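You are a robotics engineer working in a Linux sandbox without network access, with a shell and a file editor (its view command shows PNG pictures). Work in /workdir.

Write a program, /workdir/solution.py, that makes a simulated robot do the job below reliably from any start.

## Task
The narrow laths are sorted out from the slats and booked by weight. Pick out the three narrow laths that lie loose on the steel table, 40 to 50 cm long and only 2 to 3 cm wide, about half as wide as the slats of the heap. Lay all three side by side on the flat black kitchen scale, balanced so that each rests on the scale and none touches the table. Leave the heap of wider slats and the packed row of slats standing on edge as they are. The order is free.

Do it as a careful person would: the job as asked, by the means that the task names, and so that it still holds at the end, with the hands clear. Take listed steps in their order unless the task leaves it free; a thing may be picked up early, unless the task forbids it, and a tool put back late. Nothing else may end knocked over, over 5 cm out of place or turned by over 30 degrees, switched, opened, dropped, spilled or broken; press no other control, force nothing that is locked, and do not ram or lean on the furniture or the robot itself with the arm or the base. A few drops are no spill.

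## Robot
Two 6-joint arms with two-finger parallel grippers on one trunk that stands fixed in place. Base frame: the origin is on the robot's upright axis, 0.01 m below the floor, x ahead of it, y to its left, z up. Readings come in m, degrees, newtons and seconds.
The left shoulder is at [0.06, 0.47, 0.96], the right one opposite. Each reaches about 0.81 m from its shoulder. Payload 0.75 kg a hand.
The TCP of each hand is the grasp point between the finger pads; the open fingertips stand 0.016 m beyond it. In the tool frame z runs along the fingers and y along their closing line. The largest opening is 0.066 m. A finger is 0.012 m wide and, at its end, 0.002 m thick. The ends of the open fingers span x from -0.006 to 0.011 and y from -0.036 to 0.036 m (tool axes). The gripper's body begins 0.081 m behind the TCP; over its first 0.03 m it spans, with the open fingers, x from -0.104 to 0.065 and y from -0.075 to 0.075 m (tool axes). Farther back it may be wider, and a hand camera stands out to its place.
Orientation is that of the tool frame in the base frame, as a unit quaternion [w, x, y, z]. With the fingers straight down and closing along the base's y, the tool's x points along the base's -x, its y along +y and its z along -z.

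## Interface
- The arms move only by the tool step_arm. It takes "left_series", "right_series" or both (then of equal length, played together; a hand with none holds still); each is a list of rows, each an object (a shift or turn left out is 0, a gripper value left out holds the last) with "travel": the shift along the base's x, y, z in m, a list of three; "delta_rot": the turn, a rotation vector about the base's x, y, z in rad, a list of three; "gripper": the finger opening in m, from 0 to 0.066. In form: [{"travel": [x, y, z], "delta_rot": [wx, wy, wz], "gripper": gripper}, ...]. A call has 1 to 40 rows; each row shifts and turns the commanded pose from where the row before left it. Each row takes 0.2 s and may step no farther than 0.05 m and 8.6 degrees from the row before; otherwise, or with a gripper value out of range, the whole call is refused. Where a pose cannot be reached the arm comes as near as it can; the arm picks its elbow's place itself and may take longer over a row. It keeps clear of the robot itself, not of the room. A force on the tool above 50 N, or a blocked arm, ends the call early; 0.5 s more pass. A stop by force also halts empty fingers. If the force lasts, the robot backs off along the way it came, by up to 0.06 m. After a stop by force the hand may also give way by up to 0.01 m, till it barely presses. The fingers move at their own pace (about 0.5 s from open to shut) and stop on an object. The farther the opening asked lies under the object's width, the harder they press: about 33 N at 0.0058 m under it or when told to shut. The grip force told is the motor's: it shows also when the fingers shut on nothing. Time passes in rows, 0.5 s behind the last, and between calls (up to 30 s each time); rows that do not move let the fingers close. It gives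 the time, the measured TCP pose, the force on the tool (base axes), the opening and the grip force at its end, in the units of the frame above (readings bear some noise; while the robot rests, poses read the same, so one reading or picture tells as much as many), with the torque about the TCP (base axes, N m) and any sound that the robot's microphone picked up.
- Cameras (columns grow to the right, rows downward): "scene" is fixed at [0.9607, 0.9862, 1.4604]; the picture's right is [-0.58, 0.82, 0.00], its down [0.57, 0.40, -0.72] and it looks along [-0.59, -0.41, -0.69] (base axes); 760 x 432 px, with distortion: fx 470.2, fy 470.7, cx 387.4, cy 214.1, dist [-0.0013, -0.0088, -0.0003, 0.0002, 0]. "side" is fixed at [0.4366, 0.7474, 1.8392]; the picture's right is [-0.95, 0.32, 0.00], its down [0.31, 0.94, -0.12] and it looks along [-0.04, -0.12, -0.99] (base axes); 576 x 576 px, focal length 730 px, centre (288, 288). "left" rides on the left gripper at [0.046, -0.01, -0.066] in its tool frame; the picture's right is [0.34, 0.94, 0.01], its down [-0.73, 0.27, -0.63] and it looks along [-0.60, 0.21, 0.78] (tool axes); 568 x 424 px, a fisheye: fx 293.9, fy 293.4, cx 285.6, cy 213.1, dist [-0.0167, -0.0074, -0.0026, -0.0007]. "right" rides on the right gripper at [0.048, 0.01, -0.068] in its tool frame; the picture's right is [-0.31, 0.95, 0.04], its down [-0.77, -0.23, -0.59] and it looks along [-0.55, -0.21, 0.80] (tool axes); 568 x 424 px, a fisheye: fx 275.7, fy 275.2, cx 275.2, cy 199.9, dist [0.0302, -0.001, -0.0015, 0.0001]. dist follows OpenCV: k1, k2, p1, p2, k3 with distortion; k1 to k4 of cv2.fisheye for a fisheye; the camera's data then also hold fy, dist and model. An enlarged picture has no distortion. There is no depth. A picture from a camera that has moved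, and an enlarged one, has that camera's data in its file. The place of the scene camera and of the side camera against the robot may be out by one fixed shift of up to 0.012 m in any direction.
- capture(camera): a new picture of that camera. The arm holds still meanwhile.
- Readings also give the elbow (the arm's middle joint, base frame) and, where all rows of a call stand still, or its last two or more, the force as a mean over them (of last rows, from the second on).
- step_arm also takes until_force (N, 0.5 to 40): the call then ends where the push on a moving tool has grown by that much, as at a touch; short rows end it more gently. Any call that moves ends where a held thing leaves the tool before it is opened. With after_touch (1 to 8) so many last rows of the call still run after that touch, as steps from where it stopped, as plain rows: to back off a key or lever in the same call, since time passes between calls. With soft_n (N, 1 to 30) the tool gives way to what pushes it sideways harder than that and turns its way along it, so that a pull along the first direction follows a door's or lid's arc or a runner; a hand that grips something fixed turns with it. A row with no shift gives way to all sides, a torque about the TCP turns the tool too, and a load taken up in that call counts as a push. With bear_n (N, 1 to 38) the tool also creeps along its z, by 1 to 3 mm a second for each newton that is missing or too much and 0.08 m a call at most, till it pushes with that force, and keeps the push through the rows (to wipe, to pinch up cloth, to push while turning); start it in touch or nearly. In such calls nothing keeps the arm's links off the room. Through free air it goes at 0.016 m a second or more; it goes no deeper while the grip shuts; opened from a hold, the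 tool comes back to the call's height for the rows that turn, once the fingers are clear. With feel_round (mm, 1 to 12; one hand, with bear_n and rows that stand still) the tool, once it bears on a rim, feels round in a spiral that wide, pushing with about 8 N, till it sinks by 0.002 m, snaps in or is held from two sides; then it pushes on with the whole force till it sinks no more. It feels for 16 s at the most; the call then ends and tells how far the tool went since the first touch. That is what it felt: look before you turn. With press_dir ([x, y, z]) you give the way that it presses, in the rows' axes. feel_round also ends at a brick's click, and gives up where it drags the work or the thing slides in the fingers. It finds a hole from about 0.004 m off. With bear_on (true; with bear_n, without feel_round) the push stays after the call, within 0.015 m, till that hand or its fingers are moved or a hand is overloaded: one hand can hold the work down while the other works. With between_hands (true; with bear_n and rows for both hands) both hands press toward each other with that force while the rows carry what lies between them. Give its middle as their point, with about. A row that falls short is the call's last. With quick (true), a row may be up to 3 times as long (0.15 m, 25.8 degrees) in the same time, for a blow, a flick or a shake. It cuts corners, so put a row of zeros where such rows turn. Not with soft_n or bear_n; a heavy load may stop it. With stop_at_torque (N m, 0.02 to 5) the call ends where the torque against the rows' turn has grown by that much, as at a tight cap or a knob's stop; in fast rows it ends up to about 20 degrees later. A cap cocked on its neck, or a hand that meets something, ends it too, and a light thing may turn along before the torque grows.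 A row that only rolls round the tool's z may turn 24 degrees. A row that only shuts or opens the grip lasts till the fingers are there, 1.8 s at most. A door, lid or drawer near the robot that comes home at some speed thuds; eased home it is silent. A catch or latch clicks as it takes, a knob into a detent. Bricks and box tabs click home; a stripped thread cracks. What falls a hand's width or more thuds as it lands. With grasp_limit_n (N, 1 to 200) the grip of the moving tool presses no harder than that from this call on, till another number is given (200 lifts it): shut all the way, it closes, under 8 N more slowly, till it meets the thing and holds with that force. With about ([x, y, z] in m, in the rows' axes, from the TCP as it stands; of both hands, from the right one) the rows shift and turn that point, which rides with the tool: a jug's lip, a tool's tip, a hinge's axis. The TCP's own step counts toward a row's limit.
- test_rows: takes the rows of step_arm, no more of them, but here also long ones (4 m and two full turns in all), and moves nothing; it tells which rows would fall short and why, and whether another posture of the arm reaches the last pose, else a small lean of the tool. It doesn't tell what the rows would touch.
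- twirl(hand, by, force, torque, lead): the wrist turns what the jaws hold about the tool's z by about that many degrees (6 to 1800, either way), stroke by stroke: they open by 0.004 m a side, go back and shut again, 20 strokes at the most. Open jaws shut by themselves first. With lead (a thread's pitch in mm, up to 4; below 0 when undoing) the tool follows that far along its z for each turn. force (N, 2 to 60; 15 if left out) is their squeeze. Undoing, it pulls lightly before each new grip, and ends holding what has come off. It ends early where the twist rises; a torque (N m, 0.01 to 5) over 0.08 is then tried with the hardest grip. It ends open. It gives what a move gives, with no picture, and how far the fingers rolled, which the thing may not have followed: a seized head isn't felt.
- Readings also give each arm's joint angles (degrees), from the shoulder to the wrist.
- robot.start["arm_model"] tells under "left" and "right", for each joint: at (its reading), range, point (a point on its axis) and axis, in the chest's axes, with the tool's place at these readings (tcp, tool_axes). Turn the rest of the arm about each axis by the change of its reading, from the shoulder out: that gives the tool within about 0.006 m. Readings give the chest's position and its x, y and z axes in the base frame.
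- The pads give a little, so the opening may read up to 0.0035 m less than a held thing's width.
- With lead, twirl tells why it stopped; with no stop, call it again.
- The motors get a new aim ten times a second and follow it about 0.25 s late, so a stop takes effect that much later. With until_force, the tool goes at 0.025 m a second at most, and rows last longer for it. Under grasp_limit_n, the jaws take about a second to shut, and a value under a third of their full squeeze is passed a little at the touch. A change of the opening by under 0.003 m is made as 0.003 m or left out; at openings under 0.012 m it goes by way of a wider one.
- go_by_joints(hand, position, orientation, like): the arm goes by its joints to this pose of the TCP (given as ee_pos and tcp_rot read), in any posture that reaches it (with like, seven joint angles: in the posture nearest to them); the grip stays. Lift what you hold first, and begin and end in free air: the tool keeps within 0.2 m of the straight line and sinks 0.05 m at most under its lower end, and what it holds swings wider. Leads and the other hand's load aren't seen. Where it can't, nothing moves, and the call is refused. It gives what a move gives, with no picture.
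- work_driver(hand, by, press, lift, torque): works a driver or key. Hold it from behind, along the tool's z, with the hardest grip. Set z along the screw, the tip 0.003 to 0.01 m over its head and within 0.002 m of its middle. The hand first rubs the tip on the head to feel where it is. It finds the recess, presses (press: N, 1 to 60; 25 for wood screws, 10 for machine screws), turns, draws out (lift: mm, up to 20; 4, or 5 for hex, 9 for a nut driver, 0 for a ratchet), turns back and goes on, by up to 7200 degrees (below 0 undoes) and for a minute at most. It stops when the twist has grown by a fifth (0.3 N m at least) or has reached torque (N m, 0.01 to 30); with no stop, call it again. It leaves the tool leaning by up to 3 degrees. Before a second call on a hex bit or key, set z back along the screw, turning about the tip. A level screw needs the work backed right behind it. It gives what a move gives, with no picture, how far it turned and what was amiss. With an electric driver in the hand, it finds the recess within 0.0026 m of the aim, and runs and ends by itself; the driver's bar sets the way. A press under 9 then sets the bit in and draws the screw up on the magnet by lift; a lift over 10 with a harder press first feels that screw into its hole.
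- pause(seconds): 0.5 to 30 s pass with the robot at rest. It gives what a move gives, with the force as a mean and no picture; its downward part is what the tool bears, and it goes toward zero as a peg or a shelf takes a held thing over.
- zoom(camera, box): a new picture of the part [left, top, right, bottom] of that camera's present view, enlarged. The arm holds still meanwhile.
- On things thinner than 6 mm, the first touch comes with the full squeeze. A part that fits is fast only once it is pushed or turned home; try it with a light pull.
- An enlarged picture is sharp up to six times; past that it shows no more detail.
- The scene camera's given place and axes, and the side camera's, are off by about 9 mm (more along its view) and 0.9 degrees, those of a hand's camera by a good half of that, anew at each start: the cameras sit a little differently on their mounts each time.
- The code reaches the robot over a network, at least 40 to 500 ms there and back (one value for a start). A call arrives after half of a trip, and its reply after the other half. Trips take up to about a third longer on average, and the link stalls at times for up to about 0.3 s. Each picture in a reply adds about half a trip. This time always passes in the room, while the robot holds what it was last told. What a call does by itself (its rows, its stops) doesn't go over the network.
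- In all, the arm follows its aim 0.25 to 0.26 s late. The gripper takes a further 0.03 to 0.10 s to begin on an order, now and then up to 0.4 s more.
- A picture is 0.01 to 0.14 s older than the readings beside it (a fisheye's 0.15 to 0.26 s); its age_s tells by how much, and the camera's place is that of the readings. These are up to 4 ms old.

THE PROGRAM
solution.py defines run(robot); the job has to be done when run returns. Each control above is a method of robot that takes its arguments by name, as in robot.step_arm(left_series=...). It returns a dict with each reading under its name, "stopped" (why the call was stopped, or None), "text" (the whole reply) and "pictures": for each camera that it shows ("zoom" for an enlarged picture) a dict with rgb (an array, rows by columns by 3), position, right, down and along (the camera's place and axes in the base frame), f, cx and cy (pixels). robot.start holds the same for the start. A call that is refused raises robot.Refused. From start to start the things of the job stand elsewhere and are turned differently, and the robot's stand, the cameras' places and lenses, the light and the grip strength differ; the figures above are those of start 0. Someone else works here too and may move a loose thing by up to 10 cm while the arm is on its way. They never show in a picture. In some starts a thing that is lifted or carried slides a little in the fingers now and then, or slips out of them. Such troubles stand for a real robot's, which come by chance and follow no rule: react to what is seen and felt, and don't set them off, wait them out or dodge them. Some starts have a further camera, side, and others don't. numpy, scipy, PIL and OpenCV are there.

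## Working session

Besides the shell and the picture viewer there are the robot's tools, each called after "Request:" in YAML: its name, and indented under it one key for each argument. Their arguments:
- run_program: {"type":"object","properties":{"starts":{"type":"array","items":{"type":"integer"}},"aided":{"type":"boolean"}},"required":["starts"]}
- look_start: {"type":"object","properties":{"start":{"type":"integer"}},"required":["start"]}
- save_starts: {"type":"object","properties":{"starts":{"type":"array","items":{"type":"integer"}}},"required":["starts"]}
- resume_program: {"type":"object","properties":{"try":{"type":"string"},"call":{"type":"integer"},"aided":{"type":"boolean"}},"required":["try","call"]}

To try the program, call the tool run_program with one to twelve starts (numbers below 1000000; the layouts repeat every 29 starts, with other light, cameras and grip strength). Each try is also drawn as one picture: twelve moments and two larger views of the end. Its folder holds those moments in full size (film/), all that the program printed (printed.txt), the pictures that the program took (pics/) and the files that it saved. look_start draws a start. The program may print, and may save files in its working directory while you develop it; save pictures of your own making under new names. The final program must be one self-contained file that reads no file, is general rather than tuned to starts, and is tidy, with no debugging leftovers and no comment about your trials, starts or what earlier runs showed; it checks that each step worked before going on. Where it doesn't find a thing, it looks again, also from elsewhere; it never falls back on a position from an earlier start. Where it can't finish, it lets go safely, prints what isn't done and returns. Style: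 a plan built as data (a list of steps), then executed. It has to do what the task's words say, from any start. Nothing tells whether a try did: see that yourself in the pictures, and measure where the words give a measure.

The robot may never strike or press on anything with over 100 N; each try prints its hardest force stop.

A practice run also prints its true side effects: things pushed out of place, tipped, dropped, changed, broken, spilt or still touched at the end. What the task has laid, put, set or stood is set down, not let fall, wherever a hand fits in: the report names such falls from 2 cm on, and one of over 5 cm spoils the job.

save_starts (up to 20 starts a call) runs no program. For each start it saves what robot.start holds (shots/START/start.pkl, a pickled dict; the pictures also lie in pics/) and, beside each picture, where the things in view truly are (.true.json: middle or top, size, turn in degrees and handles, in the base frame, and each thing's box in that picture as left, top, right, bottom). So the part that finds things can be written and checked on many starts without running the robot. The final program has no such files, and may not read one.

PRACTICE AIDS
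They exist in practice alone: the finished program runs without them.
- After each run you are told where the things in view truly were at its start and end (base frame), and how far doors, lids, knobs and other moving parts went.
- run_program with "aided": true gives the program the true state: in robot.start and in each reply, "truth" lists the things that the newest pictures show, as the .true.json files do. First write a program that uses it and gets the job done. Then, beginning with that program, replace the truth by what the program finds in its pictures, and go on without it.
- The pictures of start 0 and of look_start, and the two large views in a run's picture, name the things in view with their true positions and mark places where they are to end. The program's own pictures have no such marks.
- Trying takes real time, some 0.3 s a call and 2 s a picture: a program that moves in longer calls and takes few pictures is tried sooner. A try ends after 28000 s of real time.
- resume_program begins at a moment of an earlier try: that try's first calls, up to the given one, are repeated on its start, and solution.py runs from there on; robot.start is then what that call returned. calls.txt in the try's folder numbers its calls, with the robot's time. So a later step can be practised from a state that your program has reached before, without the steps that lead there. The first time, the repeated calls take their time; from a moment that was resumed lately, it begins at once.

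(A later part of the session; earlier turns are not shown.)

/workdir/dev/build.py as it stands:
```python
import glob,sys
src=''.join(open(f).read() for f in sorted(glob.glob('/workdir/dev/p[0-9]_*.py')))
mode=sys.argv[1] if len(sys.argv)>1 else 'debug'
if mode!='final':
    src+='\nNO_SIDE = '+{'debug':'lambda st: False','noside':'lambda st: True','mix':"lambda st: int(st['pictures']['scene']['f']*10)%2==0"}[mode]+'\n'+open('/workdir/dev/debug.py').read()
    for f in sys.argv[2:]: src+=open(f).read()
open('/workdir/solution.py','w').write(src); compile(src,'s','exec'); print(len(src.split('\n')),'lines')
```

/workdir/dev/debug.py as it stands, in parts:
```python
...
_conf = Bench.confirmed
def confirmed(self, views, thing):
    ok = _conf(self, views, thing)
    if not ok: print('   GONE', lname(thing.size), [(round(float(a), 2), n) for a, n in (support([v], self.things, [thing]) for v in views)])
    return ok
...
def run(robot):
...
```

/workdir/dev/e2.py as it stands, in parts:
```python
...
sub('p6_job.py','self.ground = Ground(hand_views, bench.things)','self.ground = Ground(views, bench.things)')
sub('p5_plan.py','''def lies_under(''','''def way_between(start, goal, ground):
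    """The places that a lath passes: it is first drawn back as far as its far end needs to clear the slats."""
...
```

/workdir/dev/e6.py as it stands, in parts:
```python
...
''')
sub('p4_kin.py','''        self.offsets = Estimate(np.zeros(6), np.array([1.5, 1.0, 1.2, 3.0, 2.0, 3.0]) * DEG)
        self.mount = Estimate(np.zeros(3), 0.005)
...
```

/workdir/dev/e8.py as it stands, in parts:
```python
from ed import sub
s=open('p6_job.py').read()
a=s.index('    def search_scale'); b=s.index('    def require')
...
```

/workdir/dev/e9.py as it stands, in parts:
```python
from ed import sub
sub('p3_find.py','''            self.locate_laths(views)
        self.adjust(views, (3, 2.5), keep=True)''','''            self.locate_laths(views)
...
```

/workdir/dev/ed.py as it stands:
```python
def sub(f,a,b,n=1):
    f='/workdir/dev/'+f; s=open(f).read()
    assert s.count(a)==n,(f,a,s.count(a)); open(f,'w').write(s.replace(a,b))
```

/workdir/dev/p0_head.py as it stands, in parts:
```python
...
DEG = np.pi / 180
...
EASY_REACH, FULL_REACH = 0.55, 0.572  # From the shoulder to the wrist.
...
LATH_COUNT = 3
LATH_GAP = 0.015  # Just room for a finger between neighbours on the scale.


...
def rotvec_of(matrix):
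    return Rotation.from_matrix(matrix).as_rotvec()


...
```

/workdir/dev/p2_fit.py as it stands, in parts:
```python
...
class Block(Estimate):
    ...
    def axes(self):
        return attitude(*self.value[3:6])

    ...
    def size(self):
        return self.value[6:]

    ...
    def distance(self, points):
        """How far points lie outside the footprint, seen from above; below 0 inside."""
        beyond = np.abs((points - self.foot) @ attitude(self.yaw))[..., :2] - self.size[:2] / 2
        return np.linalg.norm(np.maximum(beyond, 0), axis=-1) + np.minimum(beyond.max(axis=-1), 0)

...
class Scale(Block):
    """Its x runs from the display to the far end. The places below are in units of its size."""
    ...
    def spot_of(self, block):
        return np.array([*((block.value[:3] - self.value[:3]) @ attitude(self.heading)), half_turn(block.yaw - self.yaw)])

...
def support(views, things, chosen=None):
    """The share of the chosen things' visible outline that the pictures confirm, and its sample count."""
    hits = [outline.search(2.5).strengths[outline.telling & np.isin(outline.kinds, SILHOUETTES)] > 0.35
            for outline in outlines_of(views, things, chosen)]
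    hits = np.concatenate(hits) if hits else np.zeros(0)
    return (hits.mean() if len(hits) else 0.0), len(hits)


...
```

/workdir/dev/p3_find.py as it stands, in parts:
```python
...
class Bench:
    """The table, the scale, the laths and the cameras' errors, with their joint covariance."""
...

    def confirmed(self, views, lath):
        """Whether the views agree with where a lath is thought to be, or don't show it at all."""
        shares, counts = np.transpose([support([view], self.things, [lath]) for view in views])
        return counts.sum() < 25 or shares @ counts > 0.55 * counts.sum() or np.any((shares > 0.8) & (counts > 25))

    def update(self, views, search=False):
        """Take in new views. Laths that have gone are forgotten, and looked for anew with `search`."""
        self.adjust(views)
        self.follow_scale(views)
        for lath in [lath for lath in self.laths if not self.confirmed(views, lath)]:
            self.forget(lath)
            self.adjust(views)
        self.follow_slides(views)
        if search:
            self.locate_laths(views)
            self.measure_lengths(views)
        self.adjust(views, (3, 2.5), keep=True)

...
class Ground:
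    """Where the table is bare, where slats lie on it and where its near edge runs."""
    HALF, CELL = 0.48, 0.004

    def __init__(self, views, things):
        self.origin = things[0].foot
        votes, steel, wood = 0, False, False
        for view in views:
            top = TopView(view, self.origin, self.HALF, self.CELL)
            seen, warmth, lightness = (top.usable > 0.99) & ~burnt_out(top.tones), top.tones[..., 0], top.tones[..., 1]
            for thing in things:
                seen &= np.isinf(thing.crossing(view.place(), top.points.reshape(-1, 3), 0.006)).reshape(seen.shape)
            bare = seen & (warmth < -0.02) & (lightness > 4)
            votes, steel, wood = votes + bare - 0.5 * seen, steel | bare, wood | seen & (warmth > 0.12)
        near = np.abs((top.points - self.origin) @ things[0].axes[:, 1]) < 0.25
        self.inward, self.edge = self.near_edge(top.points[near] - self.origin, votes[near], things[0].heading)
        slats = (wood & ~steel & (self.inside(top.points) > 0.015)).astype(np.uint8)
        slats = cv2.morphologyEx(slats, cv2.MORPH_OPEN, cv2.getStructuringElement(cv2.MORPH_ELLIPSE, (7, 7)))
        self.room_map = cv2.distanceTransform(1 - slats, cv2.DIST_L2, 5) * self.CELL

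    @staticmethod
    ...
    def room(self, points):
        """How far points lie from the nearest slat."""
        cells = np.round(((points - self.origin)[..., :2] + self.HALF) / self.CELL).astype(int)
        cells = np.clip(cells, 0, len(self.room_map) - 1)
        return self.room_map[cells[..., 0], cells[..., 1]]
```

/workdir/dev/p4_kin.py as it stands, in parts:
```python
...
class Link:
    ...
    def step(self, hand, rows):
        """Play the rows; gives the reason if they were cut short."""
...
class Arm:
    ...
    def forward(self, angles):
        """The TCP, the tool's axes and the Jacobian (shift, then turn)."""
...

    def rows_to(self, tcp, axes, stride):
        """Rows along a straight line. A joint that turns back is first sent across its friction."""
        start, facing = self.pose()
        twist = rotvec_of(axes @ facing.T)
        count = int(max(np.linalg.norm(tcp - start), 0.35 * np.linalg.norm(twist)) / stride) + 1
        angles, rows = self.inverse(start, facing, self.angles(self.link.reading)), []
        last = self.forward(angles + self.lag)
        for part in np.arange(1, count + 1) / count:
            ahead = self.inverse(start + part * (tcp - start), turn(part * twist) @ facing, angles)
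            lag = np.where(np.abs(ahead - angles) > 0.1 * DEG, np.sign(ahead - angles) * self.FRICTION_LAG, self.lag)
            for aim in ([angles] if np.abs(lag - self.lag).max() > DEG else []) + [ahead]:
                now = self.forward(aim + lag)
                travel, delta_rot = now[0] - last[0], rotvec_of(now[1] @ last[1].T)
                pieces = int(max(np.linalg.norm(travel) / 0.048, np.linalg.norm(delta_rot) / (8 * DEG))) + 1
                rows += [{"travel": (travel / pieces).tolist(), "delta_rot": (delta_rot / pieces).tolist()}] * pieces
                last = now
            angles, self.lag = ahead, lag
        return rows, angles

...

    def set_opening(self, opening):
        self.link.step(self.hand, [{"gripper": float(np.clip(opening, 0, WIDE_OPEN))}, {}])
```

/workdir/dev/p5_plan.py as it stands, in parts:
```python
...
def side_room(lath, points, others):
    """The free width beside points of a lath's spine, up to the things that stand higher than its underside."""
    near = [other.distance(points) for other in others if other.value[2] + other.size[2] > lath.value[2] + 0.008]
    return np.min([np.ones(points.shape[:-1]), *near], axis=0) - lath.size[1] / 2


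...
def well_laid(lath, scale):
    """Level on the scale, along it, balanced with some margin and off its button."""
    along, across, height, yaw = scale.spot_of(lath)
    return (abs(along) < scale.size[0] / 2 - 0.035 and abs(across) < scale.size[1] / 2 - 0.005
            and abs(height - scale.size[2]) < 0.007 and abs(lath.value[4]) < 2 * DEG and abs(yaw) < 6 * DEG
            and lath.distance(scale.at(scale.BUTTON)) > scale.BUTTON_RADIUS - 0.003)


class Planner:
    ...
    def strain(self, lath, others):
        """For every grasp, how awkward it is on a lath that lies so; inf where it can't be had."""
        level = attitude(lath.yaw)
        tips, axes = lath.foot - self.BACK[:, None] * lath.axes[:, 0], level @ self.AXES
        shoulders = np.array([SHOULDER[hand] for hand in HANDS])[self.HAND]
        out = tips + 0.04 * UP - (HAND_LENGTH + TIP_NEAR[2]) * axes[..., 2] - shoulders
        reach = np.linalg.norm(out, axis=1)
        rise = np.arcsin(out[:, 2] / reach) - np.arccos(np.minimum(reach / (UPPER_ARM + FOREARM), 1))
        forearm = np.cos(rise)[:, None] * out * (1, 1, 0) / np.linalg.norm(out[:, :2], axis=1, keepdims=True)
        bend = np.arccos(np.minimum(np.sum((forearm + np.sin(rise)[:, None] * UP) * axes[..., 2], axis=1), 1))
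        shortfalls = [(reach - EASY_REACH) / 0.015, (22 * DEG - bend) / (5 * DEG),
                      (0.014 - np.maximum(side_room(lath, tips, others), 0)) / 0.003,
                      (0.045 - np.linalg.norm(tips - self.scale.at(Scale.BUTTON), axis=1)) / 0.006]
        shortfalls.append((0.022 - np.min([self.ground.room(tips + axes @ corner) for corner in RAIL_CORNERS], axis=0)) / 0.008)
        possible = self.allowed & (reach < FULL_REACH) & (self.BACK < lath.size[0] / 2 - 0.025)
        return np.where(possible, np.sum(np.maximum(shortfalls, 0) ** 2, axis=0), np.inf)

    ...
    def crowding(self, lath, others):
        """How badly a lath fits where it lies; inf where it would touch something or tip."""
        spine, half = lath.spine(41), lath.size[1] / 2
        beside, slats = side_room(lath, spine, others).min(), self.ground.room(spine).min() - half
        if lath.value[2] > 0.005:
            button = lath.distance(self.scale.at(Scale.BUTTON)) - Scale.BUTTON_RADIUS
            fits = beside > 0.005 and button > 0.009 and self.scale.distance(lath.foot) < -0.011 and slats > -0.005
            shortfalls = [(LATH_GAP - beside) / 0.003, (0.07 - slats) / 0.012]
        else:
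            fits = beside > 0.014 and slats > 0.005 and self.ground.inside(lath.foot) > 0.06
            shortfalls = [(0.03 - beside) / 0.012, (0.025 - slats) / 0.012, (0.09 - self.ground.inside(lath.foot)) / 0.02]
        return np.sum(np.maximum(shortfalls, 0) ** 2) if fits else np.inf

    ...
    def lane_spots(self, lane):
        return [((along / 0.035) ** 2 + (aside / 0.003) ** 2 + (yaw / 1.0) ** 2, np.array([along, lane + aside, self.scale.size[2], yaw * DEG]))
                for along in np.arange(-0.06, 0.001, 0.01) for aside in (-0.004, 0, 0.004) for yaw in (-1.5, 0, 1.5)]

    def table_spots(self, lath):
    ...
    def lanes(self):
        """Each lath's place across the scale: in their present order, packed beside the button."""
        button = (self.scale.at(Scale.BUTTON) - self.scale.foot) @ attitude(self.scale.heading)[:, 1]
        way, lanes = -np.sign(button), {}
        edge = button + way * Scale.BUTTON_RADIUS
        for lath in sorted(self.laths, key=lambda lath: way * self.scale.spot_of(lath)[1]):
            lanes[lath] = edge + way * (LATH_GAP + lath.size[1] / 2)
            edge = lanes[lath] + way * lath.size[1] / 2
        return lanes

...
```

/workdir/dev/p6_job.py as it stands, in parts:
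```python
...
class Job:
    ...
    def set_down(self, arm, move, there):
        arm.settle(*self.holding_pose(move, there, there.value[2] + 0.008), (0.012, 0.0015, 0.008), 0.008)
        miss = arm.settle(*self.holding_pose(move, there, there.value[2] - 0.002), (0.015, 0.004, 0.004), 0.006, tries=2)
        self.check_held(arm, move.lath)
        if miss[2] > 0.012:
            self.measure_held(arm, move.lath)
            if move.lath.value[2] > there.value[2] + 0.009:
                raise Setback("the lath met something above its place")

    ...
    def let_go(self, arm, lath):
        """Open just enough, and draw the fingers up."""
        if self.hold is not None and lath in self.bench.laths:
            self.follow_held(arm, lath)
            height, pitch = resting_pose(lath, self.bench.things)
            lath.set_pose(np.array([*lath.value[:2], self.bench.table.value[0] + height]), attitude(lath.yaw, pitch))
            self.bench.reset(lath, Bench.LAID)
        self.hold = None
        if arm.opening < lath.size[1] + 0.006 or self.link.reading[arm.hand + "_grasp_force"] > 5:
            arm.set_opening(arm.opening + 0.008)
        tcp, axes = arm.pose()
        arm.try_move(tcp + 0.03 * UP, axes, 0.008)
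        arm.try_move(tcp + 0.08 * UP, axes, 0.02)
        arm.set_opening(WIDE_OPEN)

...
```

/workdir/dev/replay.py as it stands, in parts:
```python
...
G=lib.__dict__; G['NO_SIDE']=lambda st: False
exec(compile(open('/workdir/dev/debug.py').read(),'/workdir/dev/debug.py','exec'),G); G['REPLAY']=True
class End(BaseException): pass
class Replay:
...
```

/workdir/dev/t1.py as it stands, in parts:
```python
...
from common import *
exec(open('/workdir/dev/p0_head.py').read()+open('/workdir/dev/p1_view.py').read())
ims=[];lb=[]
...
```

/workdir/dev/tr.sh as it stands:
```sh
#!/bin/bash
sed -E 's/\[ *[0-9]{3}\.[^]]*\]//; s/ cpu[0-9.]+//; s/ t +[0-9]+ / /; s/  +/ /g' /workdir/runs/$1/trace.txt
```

```bash
cd /workdir/dev && sed -n 40,60p replay.py; python build.py debug; cat > t41.py <<'E'
from replay import *
import io,contextlib,replay
from multiprocessing import Pool
def one(run):
    cv2.setNumThreads(1); rb=Replay(run); out=[]; u=Bench.update
    def upd(self,views,search=False):
        u(self,views,search)
        if len(views)>3 or min(views[0].opening,1)>0.06:
            S=[(support(views,self.things,[l])[0],G['lname'](l.size)) for l in self.laths]
            if search or min(S)[0]<0.85: out.append(('S' if search else '#')+'%d:'%rb.i+','.join('%s%.0f'%(n,s*100) for s,n in S if search or s<0.85))
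    Bench.update=upd
    with contextlib.redirect_stdout(io.StringIO()) as o:
        try: G['run'](rb)
        except End: pass
    return run[-7:]+' '+' '.join(out)
if __name__=='__main__':
    runs=sorted(os.path.basename(r) for g in sys.argv[1:] for r in glob.glob('/workdir/runs/'+g))
    with Pool(2,maxtasksperchild=1) as p: print('\n'.join(p.map(one,runs,1)))
E
OMP_NUM_THREADS=1 timeout 570 python t41.py '012*' '010_start6[0-8]'
```

```text
    Bench.update=upd
    try: G['run'](rb)
    except End: pass
_gi=Ground.__init__
def gi(self,views,things,*a):
    import copy
    _gi(self,views,things,*a); GROUNDS.append((self,views,copy.deepcopy(things)))
Ground.__init__=gi
if __name__=='__main__':
    W=[int(x) for x in sys.argv[2:]]
    play(sys.argv[1],lambda i:any(abs(i-w)<=1 for w in W))
    if SHOTS: sheet([s[1] for s in SHOTS],3,568,labels=[s[0] for s in SHOTS])
1778 lines
start60 S17:B94,C95,A99 S195:B100,C91,A91
start61 S13:B92,A99,C97 S145:B100,A100,C98
start62 S13:A99,B97,C98 S145:A100,B99,C99
start63 S19:A97,B99,C93 S209:A99,B98,C100
start64 S20:C93,A100,B91 S207:C100,A96,B98
start65 S19:B99,C99,A96 S177:B100,C96,A96 S231:B99,C96,A97
start66 S16:A99,B100,C98 S156:A99,B100,C99
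start67 S17:A97,B98,C98 S79:A99,B100,C98 S259:A99,B98,C100
start68 S20:A95,C89,B94 S97:A28,C94,B76 #141:C70 S191:A81,B67
start76 S18:B98,C98,A100 S209:B99,C98,A100 #247:C84 #287:B84 S301:B96,C95,A99
start77 S13:C98,A99,B98 S101:C93,A96,B92 S161:C95,A94,B95
start78 S16:B98,C99,A100 S196:B99,C100,A98
start79 S21:B95,A97,C94 S161:B98,A99,C86
start80 S17:A97,B99,C95 #140:B85 #148:B78 #182:B80 #190:B81 #226:B61 S240:A99,B48,C94
start81 S18:A98,C96,B97 S199:A97,C99,B98
start82 S16:A100,B99,C100 S239:A99,B100,C99
start83 S18:A99,B96,C98 #24:B83 #58:B79 S154:A100,B100,C100
numpy/_core/fromnumeric.py:3860: RuntimeWarning: Mean of empty slice.
  return _methods._mean(a, axis=axis, dtype=dtype,
numpy/_core/_methods.py:136: RuntimeWarning: invalid value encountered in divide
  ret = um.true_divide(
```

```bash
cd /workdir/dev && bash tr.sh 010_start68 | cut -c1-130 | head -34; echo; python replay.py 010_start68 2>&1 | sed -E 's/\[ *[0-9]{3}\.[^]]*\]//; s/ cpu[0-9.]+//; s/ t +[0-9]+ / /; s/  +/ /g' | cut -c1-130 | grep -v NOW | head -34
```

```text
survey # 42 F24 tab-8
 A ( -1 154 0 13.2) p-0.2 r 0.5 TRUE ( 3 153 -0 13.0) tilt 0
 B ( -33 -135 0 -3.7) p-0.2 r-2.8 TRUE ( -32 -132 0 -4.0) tilt 0
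 PLAN A left d0.04 p35 r -2 ( -20 22 18 0.0)
 PLAN B right d0.03 p30 r 2 ( -30 -17 18 0.0)
hover # 48 F26 l r0.512 z 91 w66.0 tab-4 A ( -4 152 0 13.2) p-0.2 r 0.3 TRUE ( 3 153 -0 13.0) tilt 0
straddle # 56 F12 l r0.500 z 20 w45.9 tab-3 A ( -4 152 0 13.2) p-0.3 r 0.2 TRUE ( 3 153 -0 13.0) tilt 0
grip # 57 F13 l r0.500 z 20 w21.1 tab-3 A ( -4 152 0 13.2) p-0.3 r 0.2 TRUE ( 3 155 1 13.0) tilt 3
lift # 63 F10 l r0.503 z 55 w21.1 tab-2 A ( -4 153 37 13.5) p-0.5 r-2.5 TRUE ( 3 155 36 13.0) tilt 3
carry # 72 F30 l r0.565 z 59 w21.1 tab-3 A ( -18 21 40 -0.1) p 0.4 r-2.6 TRUE ( -11 21 37 0.0) tilt 3
lower # 76 F28 l r0.560 z 39 w21.1 tab-3 A ( -18 21 40 -0.1) p 0.4 r-2.6 TRUE ( -12 21 18 0.0) tilt 3
release # 84 F14 l r0.571 z118 w66.0 tab-2 A ( -20 21 18 -0.7) p-0.2 r-0.1 TRUE ( -13 21 17 0.0) tilt 0
hover # 92 F25 r r0.481 z 89 w66.0 tab-2 B ( -32 -135 -1 -3.7) p-0.2 r-4.2 TRUE ( -30 -134 0 -3.0) tilt 0
straddle #100 F15 r r0.473 z 21 w49.8 tab+0 B ( -32 -134 -0 -3.7) p-0.1 r-4.2 TRUE ( -30 -134 0 -3.0) tilt 0
grip #101 F 6 r r0.473 z 20 w27.4 tab+0 B ( -32 -134 -0 -3.7) p-0.1 r-4.2 TRUE ( -31 -137 0 -3.0) tilt 0
lift #106 F 9 r r0.479 z 56 w27.4 tab+1 B ( -32 -131 33 -3.3) p 0.6 r-0.8 TRUE ( -30 -132 34 -2.0) tilt 1
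carry #113 F23 r r0.551 z 57 w27.4 tab+1 B ( -30 -18 35 -0.6) p 0.8 r 2.0 TRUE ( -30 -20 35 1.0) tilt 4
lower #115 F19 r r0.545 z 40 w27.4 tab+1 B ( -30 -18 35 -0.6) p 0.8 r 2.0 TRUE ( -31 -20 19 1.0) tilt 4
release #123 F 8 r r0.558 z119 w66.0 tab+1 B ( -31 -17 17 0.5) p 0.1 r-1.4 TRUE ( -31 -18 18 1.0) tilt 0
survey #141 F25 tab+1
 A ( -17 20 18 -0.3) p-0.2 r 0.3 TRUE ( -13 21 17 0.0) tilt 0
 B ( -31 -19 17 1.1) p-0.0 r-1.4 TRUE ( -31 -18 18 1.0) tilt 0
 C ( -57 -185 0 -3.8) p 0.0 r-2.2 TRUE ( -56 -184 -0 -3.0) tilt 0
 PLAN A left d0.04 p35 r -2 ( 0 64 18 0.0)
 PLAN B right d0.03 p35 r 7 ( -40 25 18 0.0)
 PLAN C right d0.01 p30 r 2 ( -50 -17 18 0.0)
hover #147 F29 l r0.566 z106 w66.0 tab+1 A ( -17 20 18 -0.2) p-0.2 r 0.4 TRUE ( -13 21 17 0.0) tilt 0
straddle #155 F11 l r0.560 z 40 w31.0 tab+1 A ( -17 20 18 -0.1) p-0.2 r 0.3 TRUE ( -13 21 17 0.0) tilt 0
grip #156 F11 l r0.560 z 40 w21.5 tab+1 A ( -17 20 18 -0.1) p-0.2 r 0.3 TRUE ( -12 20 18 0.0) tilt 2
lift #162 F16 l r0.559 z 59 w21.5 tab+1 A ( -15 21 37 -1.0) p 0.1 r-0.5 TRUE ( -10 21 36 0.0) tilt 2
carry #168 F30 l r0.534 z 57 w21.5 tab+1 A ( -1 63 36 0.4) p 0.3 r-2.9 TRUE ( 3 63 34 1.0) tilt 4
lower #170 F 9 l r0.530 z 41 w21.5 tab+1 A ( -1 63 36 0.4) p 0.3 r-2.9 TRUE ( 5 65 18 0.0) tilt 3
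release #178 F16 l r0.541 z115 w66.0 tab+1 A ( 1 65 19 -0.3) p-0.0 r 0.8 TRUE ( 5 65 17 0.0) tilt 0
hover #186 F19 r r0.547 z113 w66.0 tab+0 B ( -30 -21 18 1.6) p 0.0 r-1.2 TRUE ( -31 -21 18 2.0) tilt 0

 return _methods._mean(a, axis=axis, dtype=dtype,
 ret = um.true_divide(
survey # 20 F23 tab-9
 A ( 2 154 0 13.3) p-0.0 r 0.0 TRUE ( 3 153 -0 13.0) tilt 0
 C ( -61 -182 0 -4.4) p-0.2 r-0.1 TRUE ( -59 -179 -0 -5.0) tilt 0
 B ( -33 -134 0 -3.7) p-0.1 r-0.0 TRUE ( -32 -132 0 -4.0) tilt 0
 PLAN A left d0.04 p35 r -2 ( -20 22 18 0.0)
 PLAN B right d0.03 p30 r 2 ( -30 -17 18 0.0)
hover # 26 F23 l r0.540 z284 w66.0 tab-9 A ( 2 154 0 13.3) p-0.1 r 0.0 TRUE ( 3 153 -0 13.0) tilt 0
straddle # 33 F26 l r0.504 z 55 w45.9 tab-5 A ( 2 154 0 13.2) p-0.1 r 0.1 TRUE ( 3 153 -0 13.0) tilt 0
Setback at straddle: the fingers did not get down beside the lath
recover # 36 F 8 l r0.504 z 55 w45.9 tab-5 A ( 2 154 0 13.2) p-0.1 r 0.1 TRUE ( 3 153 -0 13.0) tilt 0
 SLID A 0.088
survey # 58 F30 tab-5
 A ( 88 176 0 13.6) p-0.1 r 0.1 TRUE ( -13 21 17 0.0) tilt 0
 C ( -58 -182 0 -4.2) p-0.2 r-0.1 TRUE ( -56 -181 -0 -4.0) tilt 0
 B ( -31 -135 0 -3.2) p-0.2 r-0.1 TRUE ( -30 -134 0 -3.0) tilt 0
 PLAN B left d0.04 p35 r -2 ( 0 64 18 0.0)
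 PLAN B right d0.03 p35 r 7 ( -40 25 18 0.0)
 PLAN C right d0.01 p30 r 2 ( -50 -17 18 0.0)
 GONE A [(0.0, 41), (0.0, 61), (0.05, 83)]
 GONE B [(0.05, 21), (0.0, 69), (0.0, 48)]
hover # 66 F15 l r0.458 z370 w66.0 tab-4 B ( -31 -137 0 -2.1) p-0.2 r-0.1 TRUE ( -31 -18 18 1.0) tilt 0
Setback at hover: the lath is not where it was expected
recover # 66 F 0 l r0.458 z370 w66.0 tab-4 B ( -31 -137 0 -2.1) p-0.2 r-0.1 TRUE ( -31 -18 18 1.0) tilt 0
survey #108 F29 tab-2
 A ( 5 65 18 0.0) p 0.2 r 0.1 TRUE ( 5 64 17 0.0) tilt 0
 B ( -30 -21 18 2.1) p 0.0 r-0.0 TRUE ( -41 23 18 -1.0) tilt 0
```

```bash
cd /workdir/dev && python - <<'E'
from ed import sub
sub('p3_find.py', '''    def confirmed(self, views, lath):
        """Whether the views agree with where a lath is thought to be, or don't show it at all."""
        shares, counts = np.transpose([support([view], self.things, [lath]) for view in views])
        return counts.sum() < 25 or shares @ counts > 0.55 * counts.sum() or np.any((shares > 0.8) & (counts > 25))
''', '''    def confirmed(self, views, lath, strictly):
        """Whether the views agree with where a lath is thought to be, or don't show it at all."""
        shares, counts = np.transpose([support([view], self.things, [lath]) for view in views])
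        if strictly:
            return shares @ counts > 0.75 * counts.sum()
        return counts.sum() < 25 or shares @ counts > 0.55 * counts.sum() or np.any((shares > 0.8) & (counts > 25))
''')
sub('p3_find.py', "if not self.confirmed(views, lath)]:", "if not self.confirmed(views, lath, search)]:")
sub('debug.py', "def confirmed(self, views, thing):\n    ok = _conf(self, views, thing)", "def confirmed(self, views, thing, *a):\n    ok = _conf(self, views, thing, *a)")
E
cat lib.py | head -20; python -W error::RuntimeWarning replay.py 010_start68 2>&1 | grep -B12 'Mean of' | cut -c1-150 | head -30; python replay.py 012_start80 240 2>&1 | sed -E 's/ cpu[0-9.]+//; s/ t +[0-9]+ / /; s/  +/ /g' | cut -c1-130 | tail -8
```

```text
import sys; sys.path.insert(0,'/workdir/dev')
from common import *
import time
for f in sorted(glob.glob('/workdir/dev/p[0-9]_*.py')): exec(compile(open(f).read(),f,'exec'))
np.set_printoptions(precision=4,suppress=True,linewidth=200)
def draw(view,things,k=1.0,mask=True):
    im=np.ascontiguousarray(view.picture['rgb']).copy()
    if mask: im[view.usable<0.5]=(im[view.usable<0.5]*0.6+np.array([40,0,40])).astype('uint8')
    im=cv2.resize(im,None,fx=k,fy=k,interpolation=cv2.INTER_CUBIC)
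    for o in outlines_of([view],things):
        o.search(2.5)
        for p,s,kd in zip(view.project(o.points),o.strengths,o.kinds):
            cv2.circle(im,tuple((((p+0.5)*k-0.5)*4).round().astype(int).tolist()),6,((0,255,0) if kd!=1 else (0,120,255)) if s>0.35 else (255,0,0),-1,cv2.LINE_AA,2)
    return im
def true_things(th):
    sc=[t for t in th if t['name']=='kitchen scale'][0]
    table=Estimate([sc['foot_top_z'][0]],0.0004)
    out=[Scale(table,[*sc['centre'][:2],0,(sc['yaw']+90)*DEG,0,0],(0.22,0.17,0.018),[4e-4,4e-4,1e-5,.3*DEG,1e-5,1e-5,1e-4,1e-4,1e-4])]
    for t in sorted([t for t in th if t['name']=='narrow lath'],key=lambda t:(t['size'][1],t['size'][0])):
        out.append(Lath(table,[*t['centre'][:2],t['centre'][2]-t['size'][2]/2-table.value[0],half_turn(t['yaw']*DEG),0,0],t['size'],[4e-4,4e-4,5e-4,.3*DEG,.2*DEG,.3*DEG,4e-4,4e-4,4e-4]))
  File "/workdir/dev/p2_fit.py", line 358, in score
    total += contrast(view, kinds, view.project(moved - coarseness * steps), view.project(moved + coarseness * steps))
             ~~~~~~~~^^^^^^^^^^^^^^^^^^^^^^^^^^^^^^^^^^^^^^^^^^^^^^^^^^^^^^^^^^^^^^^^^^^^^^^^^^^^^^^^^^^^^^^^^^^^^^^^^
  File "/workdir/dev/p2_fit.py", line 327, in contrast
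    return np.mean(usable * strength + 0.3 * (1 - usable), axis=1)
           ~~~~~~~^^^^^^^^^^^^^^^^^^^^^^^^^^^^^^^^^^^^^^^^^^^^^^^^
    return _methods._mean(a, axis=axis, dtype=dtype,
           ~~~~~~~~~~~~~~^^^^^^^^^^^^^^^^^^^^^^^^^^^
                          out=out, **kwargs)
                          ^^^^^^^^^^^^^^^^^^
    warnings.warn("Mean of empty slice.", RuntimeWarning, stacklevel=2)
    ~~~~~~~~~~~~~^^^^^^^^^^^^^^^^^^^^^^^^^^^^^^^^^^^^^^^^^^^^^^^^^^^^^^
RuntimeWarning: Mean of empty slice.
 GONE B [(0.41, 59), (0.32, 57), (0.93, 30), (0.95, 42), (0.3, 91)]
survey #240 F18
 A ( -10 67 19 -1.6) p-0.1 r-0.2 [404.4 21.3 20.3]
 C ( -62 -20 18 -1.6) p 0.0 r-0.0 [498. 27.4 16.1]
 B ( -28 20 24 -7.9) p-4.8 r 0.0 [402.5 27.6 22.1]
 PLAN B left d0.03 p30 r 0 ( -30 26 17 0.0)
hover #242 F12 l r0.455 z367 w66.0 B ( -28 20 24 -7.9) p-4.8 r 0.0 [402.5 27.6 22.1]
```

```bash
cd /workdir/dev && python - <<'E'
from ed import sub
sub('p0_head.py', "LATH_GAP = 0.015  # Just room for a finger between neighbours on the scale.\n",
 "LATH_GAP = 0.019  # Just room for a finger between neighbours on the scale.\nBUTTON_GAP = 0.01\n")
sub('p4_kin.py', '''                now = self.forward(aim + lag)
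                travel, delta_rot = now[0] - last[0], rotvec_of(now[1] @ last[1].T)
                pieces = int(max(np.linalg.norm(travel) / 0.048, np.linalg.norm(delta_rot) / (8 * DEG))) + 1
                rows += [{"travel": (travel / pieces).tolist(), "delta_rot": (delta_rot / pieces).tolist()}] * pieces
                last = now
''', '''                rows += self.rows_between(last, aim + lag)
                last = aim + lag
''')
sub('p4_kin.py', "        last = self.forward(angles + self.lag)\n", "        last = angles + self.lag\n")
sub('p4_kin.py', '''    def rows_to(self, tcp, axes, stride):
''', '''    def rows_between(self, angles, other_angles):
        (start, facing, _), (tcp, axes, _) = self.forward(angles), self.forward(other_angles)
        travel, delta_rot = tcp - start, rotvec_of(axes @ facing.T)
        pieces = int(max(np.linalg.norm(travel) / 0.048, np.linalg.norm(delta_rot) / (8 * DEG))) + 1
        return [{"travel": (travel / pieces).tolist(), "delta_rot": (delta_rot / pieces).tolist()}] * pieces

    def rows_to(self, tcp, axes, stride):
''')
sub('p4_kin.py', '''    def set_opening(self, opening):
''', '''    def ease(self):
        """Take off any push: the joints' aims go back to the middle of their friction, and the hand stays."""
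        angles = self.angles(self.link.reading)
        self.link.step(self.hand, self.rows_between(angles + self.lag, angles))
        self.lag = np.zeros(6)

    def set_opening(self, opening):
''')
sub('p6_job.py', '''            arm.set_opening(arm.opening + 0.008)
''', '''            arm.ease()
            for opening in (arm.opening, arm.opening + 0.006):
                arm.set_opening(opening)
''')
sub('p6_job.py', '"""Open just enough, and draw the fingers up."""', '"""Open gently and just enough, and draw the fingers up."""')
sub('p6_job.py', "there.value[2] - 0.002), (0.015, 0.004, 0.004), 0.006, tries=2)", "there.value[2]), (0.015, 0.004, 0.003), 0.006, tries=2)")
sub('p6_job.py', "        if miss[2] > 0.012:\n            self.measure_held", "        if miss[2] > 0.009:\n            self.measure_held")
sub('p5_plan.py', '''        shortfalls = [(reach - EASY_REACH) / 0.015, (22 * DEG - bend) / (5 * DEG),
                      (0.014 - np.maximum(side_room(lath, tips, others), 0)) / 0.003,
''', '''        finger_room = np.maximum(side_room(lath, tips - 0.025 * axes[..., 2], others), 0)
        shortfalls = [(reach - EASY_REACH) / 0.015, (22 * DEG - bend) / (5 * DEG),
                      (0.015 + 0.006 * self.PITCH - finger_room) / 0.0025,
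''')
sub('p5_plan.py', "button > 0.009 and self.scale.distance(lath.foot) < -0.011", "button > BUTTON_GAP - 0.002 and self.scale.distance(lath.foot) < -0.011")
sub('p5_plan.py', "(LATH_GAP - beside) / 0.003", "(0.015 - beside) / 0.003")
sub('p5_plan.py', "for aside in (-0.004, 0, 0.004) for yaw", "for aside in (-0.003, 0, 0.003) for yaw")
sub('p5_plan.py', '''        edge = button + way * Scale.BUTTON_RADIUS
        for lath in sorted(self.laths, key=lambda lath: way * self.scale.spot_of(lath)[1]):
            lanes[lath] = edge + way * (LATH_GAP + lath.size[1] / 2)
            edge = lanes[lath] + way * lath.size[1] / 2
''', '''        edge = button + way * (Scale.BUTTON_RADIUS + BUTTON_GAP)
        free = self.scale.size[1] / 2 - 0.003 - way * edge - sum(lath.size[1] for lath in self.laths)
        for lath in sorted(self.laths, key=lambda lath: way * self.scale.spot_of(lath)[1]):
            lanes[lath] = edge + way * lath.size[1] / 2
            edge += way * (lath.size[1] + min(LATH_GAP, free / (LATH_COUNT - 1)))
''')
E
python build.py debug; cat tplan.py | head -30; LEV=0.045 OMP_NUM_THREADS=1 timeout 560 python tplan.py '010*' '012*' 2>&1 | cut -c1-260
```

```text
1794 lines
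from replay import *
import io,contextlib
from multiprocessing import Pool
os.makedirs('/workdir/dev/cache',exist_ok=True)
def state(run):
    f=f'/workdir/dev/cache/{run}.pkl'
    if not os.path.exists(f):
        def stop(self): pickle.dump((self.bench,self.ground,[h for h in HANDS if h in self.eyes.registered]),open(f,'wb')); raise End()
        Job.plan=stop
        with contextlib.redirect_stdout(io.StringIO()): play(run)
    return pickle.load(open(f,'rb'))
def show(M): return '|'.join('%s%s d%d p%d r%d %s'%(G['lname'](m.lath.size),m.grasp.hand[0],round(m.grasp.back*100),round(m.grasp.pitch/DEG),round(m.grasp.roll/DEG),','.join('%d'%x for x in (m.spot*(100,100,100,1/DEG)).round()[[0,1]])) for m in M)
def one(run):
    b,g,h=state(run)
    return run[9:]+' '+show(G['_moves'](Planner(b,g,h,[],float(os.environ.get('LEV',.08)))))
if __name__=='__main__':
    runs=sorted(os.path.basename(r) for g in sys.argv[1:] for r in glob.glob('/workdir/runs/'+g) if '008_start45' not in r)
    with Pool(2,maxtasksperchild=1) as p: print('\n'.join(p.map(one,runs,1)))
50 Al d2 p20 r-2 -4,7|Br d6 p35 r10 -6,3|Cr d5 p35 r2 -6,-2
59 Bl d5 p35 r-2 -1,2|Cr d6 p15 r2 -12,-14|Cl d0 p25 r-2 -6,-2|Al d1 p10 r0 -1,7
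60 Bl d5 p35 r-5 0,3|Cr d5 p10 r2 -12,-13|Cl d3 p30 r-2 0,-2|Al d2 p10 r0 -1,7
61 Bl d0 p0 r0 0,3|Al d0 p0 r0 -1,7|Cl d3 p10 r0 -2,-2
62 Al d0 p0 r0 -1,7|Bl d0 p0 r0 0,2|Cl d2 p20 r0 -3,-2
63 Al d3 p25 r0 -1,7|Br d5 p10 r0 -11,-12|Bl d5 p35 r-5 -1,2|Cr d5 p35 r5 -6,-2
64 Al d0 p20 r0 -3,7|Br d4 p15 r0 -12,-12|Bl d5 p35 r-5 -4,3|Cr d5 p35 r5 -6,-2
65 Br d4 p10 r0 -11,-12|Bl d5 p35 r-7 0,3|Cr d5 p35 r7 -6,-2|Al d3 p25 r2 -3,7
66 Al d1 p10 r0 -1,7|Bl d5 p30 r-2 -1,2|Cl d6 p35 r-5 -6,-2
67 Al d3 p20 r0 -1,7|Br d10 p25 r0 -10,-13|Bl d5 p35 r-2 0,3|Cr d6 p20 r2 -9,-14|Cl d5 p35 r-2 -6,-2
68 Al d5 p35 r-2 -2,2|Br d3 p35 r-5 -3,-2
76 Br d9 p20 r0 -15,-12|Bl d5 p35 r-5 0,3|Cr d5 p10 r2 -13,-13|Cl d4 p35 r-2 -2,-2|Al d3 p15 r0 -1,7
77 Ar d2 p20 r2 0,7|Br d0 p0 r0 -6,2
78 Br d8 p25 r2 -13,-12|Bl d5 p35 r-7 0,2|Cr d6 p35 r10 -6,-2|Al d0 p25 r0 -1,7
79 Br d7 p35 r10 -6,3|Al d3 p20 r-2 -3,7|Cr d5 p35 r5 -6,-2
80 Al d4 p25 r0 -1,7|Br d7 p15 r0 -11,-12|Bl d5 p35 r-2 -3,3|Cr d5 p5 r0 -9,-14|Cl d6 p35 r-5 -6,-2
81 Al d1 p10 r0 -1,7|Bl d5 p35 r-2 0,3|Cr d6 p20 r0 -15,-14|Cl d3 p25 r-2 -2,-2
82 Al d1 p10 r0 -2,7|Br d10 p25 r0 -15,-12|Bl d5 p35 r-2 0,3|Cr d6 p15 r0 -15,-13|Cl d4 p35 r-2 -1,-2
83 Al d1 p0 r0 -1,7|Bl d2 p15 r0 -3,3|Cl d5 p10 r0 -6,-2
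```

```bash
cd /workdir/dev && cat t22.py | head -20; python t22.py 012_start77 012_start80 012_start79 2>&1 | tail -3
```

```text
from replay import *
import io,contextlib
class Stop(BaseException): pass
def stop(self): raise End()
Job.plan=stop
ims=[];lab=[]
for run in sys.argv[1:]:
    GROUNDS.clear()
    with contextlib.redirect_stdout(io.StringIO()): play(run)
    g,views,things=GROUNDS[0]
    acc=np.zeros((241,241,3));n=np.zeros((241,241,1))+1e-6
    for v in views:
        top=TopView(v,g.origin,g.HALF,g.CELL); u=(top.usable>0.99)[...,None]; acc+=u*sample(v.rgb,top.pixels); n+=u
    im=(acc/n).astype('uint8'); im=cv2.resize(im,None,fx=2,fy=2)
    m=cv2.resize((g.room_map==0).astype('uint8'),None,fx=2,fy=2,interpolation=0)
    cv2.drawContours(im,cv2.findContours(m,cv2.RETR_LIST,cv2.CHAIN_APPROX_NONE)[0],-1,(255,0,0),1)
    e=cv2.resize(g.inside(top.points),None,fx=2,fy=2); im[np.abs(e)<0.0015]=(0,255,0)
    ims.append(np.ascontiguousarray(im[::-1,::-1])); lab.append('%s %d %.2f'%(run[4:],len(views),g.edge))
sheet(ims,3 if len(ims)<7 else 4,482 if len(ims)<7 else 380,labels=lab)
```

View /workdir/dev/v.png

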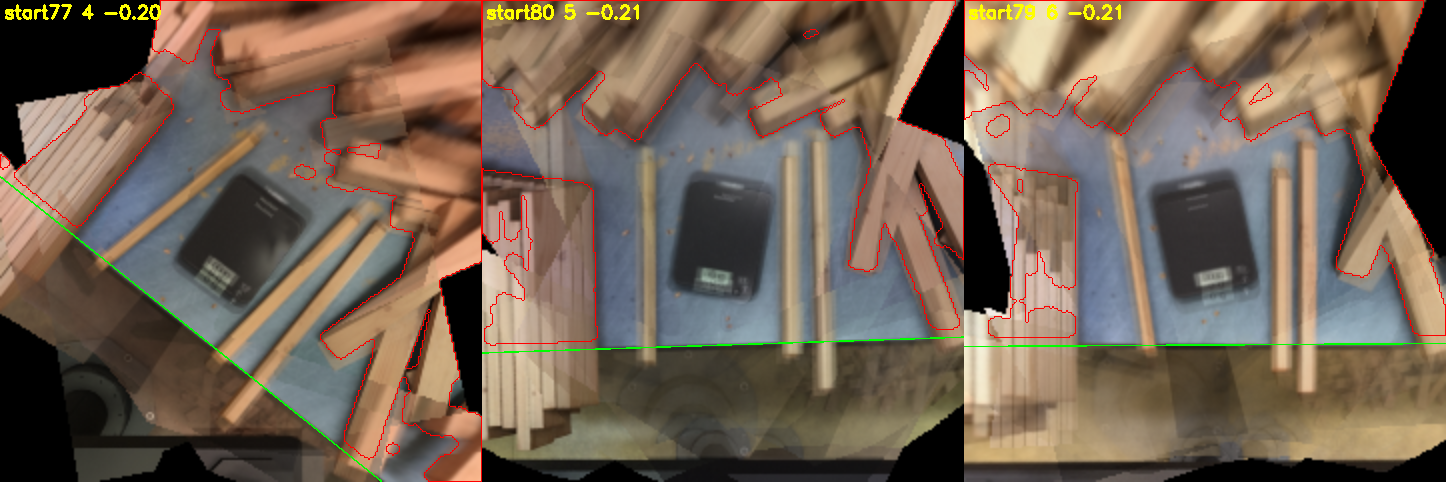

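```bash
cd /workdir/dev && python - <<'E'
from ed import sub
sub('p3_find.py', '''        self.room_map = cv2.distanceTransform(1 - slats, cv2.DIST_L2, 5) * self.CELL
''', '''        _, patches, measures, _ = cv2.connectedComponentsWithStats(slats)
        slats[measures[patches, cv2.CC_STAT_AREA] * self.CELL ** 2 < self.SAWDUST_AREA] = 0
        outside, inside = (cv2.distanceTransform(part, cv2.DIST_L2, 5) for part in (1 - slats, slats))
        self.room_map = (outside - inside) * self.CELL
''')
sub('p3_find.py', "    HALF, CELL = 0.48, 0.004\n", "    HALF, CELL = 0.48, 0.004\n    SAWDUST_AREA = 0.003  # Smaller patches of wood colour are not slats.\n")
sub('p3_find.py', '"""How far points lie from the nearest slat."""', '"""How far points lie from the nearest slat; below 0 on one."""')
sub('p5_plan.py', "and slats > -0.005\n", "and slats > -0.025\n")
sub('p5_plan.py', '''        return [((along / 0.035) ** 2 + (aside / 0.003) ** 2 + (yaw / 1.0) ** 2, np.array([along, lane + aside, self.scale.size[2], yaw * DEG]))
                for along in np.arange(-0.06, 0.001, 0.01) for aside in (-0.003, 0, 0.003) for yaw in (-1.5, 0, 1.5)]
''', '''        return [((along / 0.035) ** 2 + 15 * (along < -0.065) + (aside / 0.003) ** 2 + yaw ** 2,
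                 np.array([along, lane + aside, self.scale.size[2], yaw * DEG]))
                for along in (-0.075, *np.arange(-0.06, 0.001, 0.01)) for aside in (-0.003, 0, 0.003) for yaw in (-1.5, 0, 1.5)]
''')
sub('p5_plan.py', "abs(along) < scale.size[0] / 2 - 0.035", "abs(along) < scale.size[0] / 2 - 0.025")
E
rm -rf cache; python build.py mix; LEV=0.045 OMP_NUM_THREADS=1 timeout 560 python tplan.py '010*' '012*' 2>&1 | cut -c1-260 | grep -v -i -E 'warn|return|ret ='
```

```text
1799 lines
50 Al d2 p20 r-2 -4,7|Br d6 p35 r10 -6,3|Cr d5 p35 r2 -6,-2
59 Bl d5 p35 r-2 -1,2|Cr d6 p15 r2 -12,-14|Cl d0 p25 r-2 -6,-2|Al d1 p10 r0 -1,7
60 Bl d5 p35 r-5 0,3|Cr d5 p10 r2 -12,-13|Cl d3 p30 r-2 0,-2|Al d2 p10 r0 -1,7
61 Bl d0 p0 r0 0,3|Al d0 p0 r0 -1,7|Cl d3 p10 r0 -2,-2
62 Al d0 p0 r0 -1,7|Bl d0 p0 r0 0,2|Cl d2 p20 r0 -3,-2
63 Al d3 p25 r0 -1,7|Br d5 p10 r0 -11,-12|Bl d5 p35 r-5 -1,2|Cr d5 p35 r5 -6,-2
64 Al d0 p20 r0 -3,7|Br d4 p15 r0 -12,-12|Bl d5 p35 r-5 -4,3|Cr d5 p35 r5 -6,-2
65 Br d5 p10 r0 -11,-12|Bl d5 p35 r-5 0,3|Cr d5 p35 r7 -6,-2|Al d3 p25 r2 -3,7
66 Al d1 p10 r0 -1,7|Bl d5 p30 r-2 -1,2|Cl d6 p35 r-5 -6,-2
67 Al d3 p20 r0 -1,7|Br d10 p25 r0 -10,-13|Bl d5 p35 r-2 0,3|Cr d6 p20 r2 -9,-14|Cl d5 p35 r-2 -6,-2
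68 Al d4 p25 r-2 -1,7|Br d5 p35 r5 -3,2|Cr d5 p20 r2 -6,-2
76 Br d9 p20 r0 -15,-12|Bl d5 p35 r-5 0,3|Cr d5 p10 r2 -13,-13|Cl d4 p35 r-2 -2,-2|Al d3 p15 r0 -1,7
77 Ar d2 p20 r2 -2,7|Br d0 p0 r0 -2,2|Cr d5 p5 r0 -6,-2
78 Br d8 p25 r2 -13,-12|Bl d5 p35 r-7 0,2|Cr d6 p35 r10 -6,-2|Al d0 p25 r0 -1,7
79 Br d7 p35 r10 -6,3|Al d3 p20 r-2 -3,7|Cr d5 p35 r5 -6,-2
80 Al d4 p25 r0 -1,7|Br d7 p15 r0 -11,-12|Bl d5 p35 r-2 -3,3|Cr d5 p5 r0 -9,-14|Cl d6 p35 r-5 -6,-2
81 Al d1 p10 r0 -1,7|Bl d5 p35 r-2 0,3|Cr d6 p20 r0 -15,-14|Cl d3 p25 r-2 -2,-2
82 Al d1 p10 r0 -2,7|Br d10 p25 r0 -15,-12|Bl d5 p35 r-2 0,3|Cr d6 p15 r0 -15,-13|Cl d4 p35 r-2 -1,-2
83 Al d1 p0 r0 -1,7|Bl d2 p15 r0 -3,3|Cl d5 p10 r0 -6,-2
```

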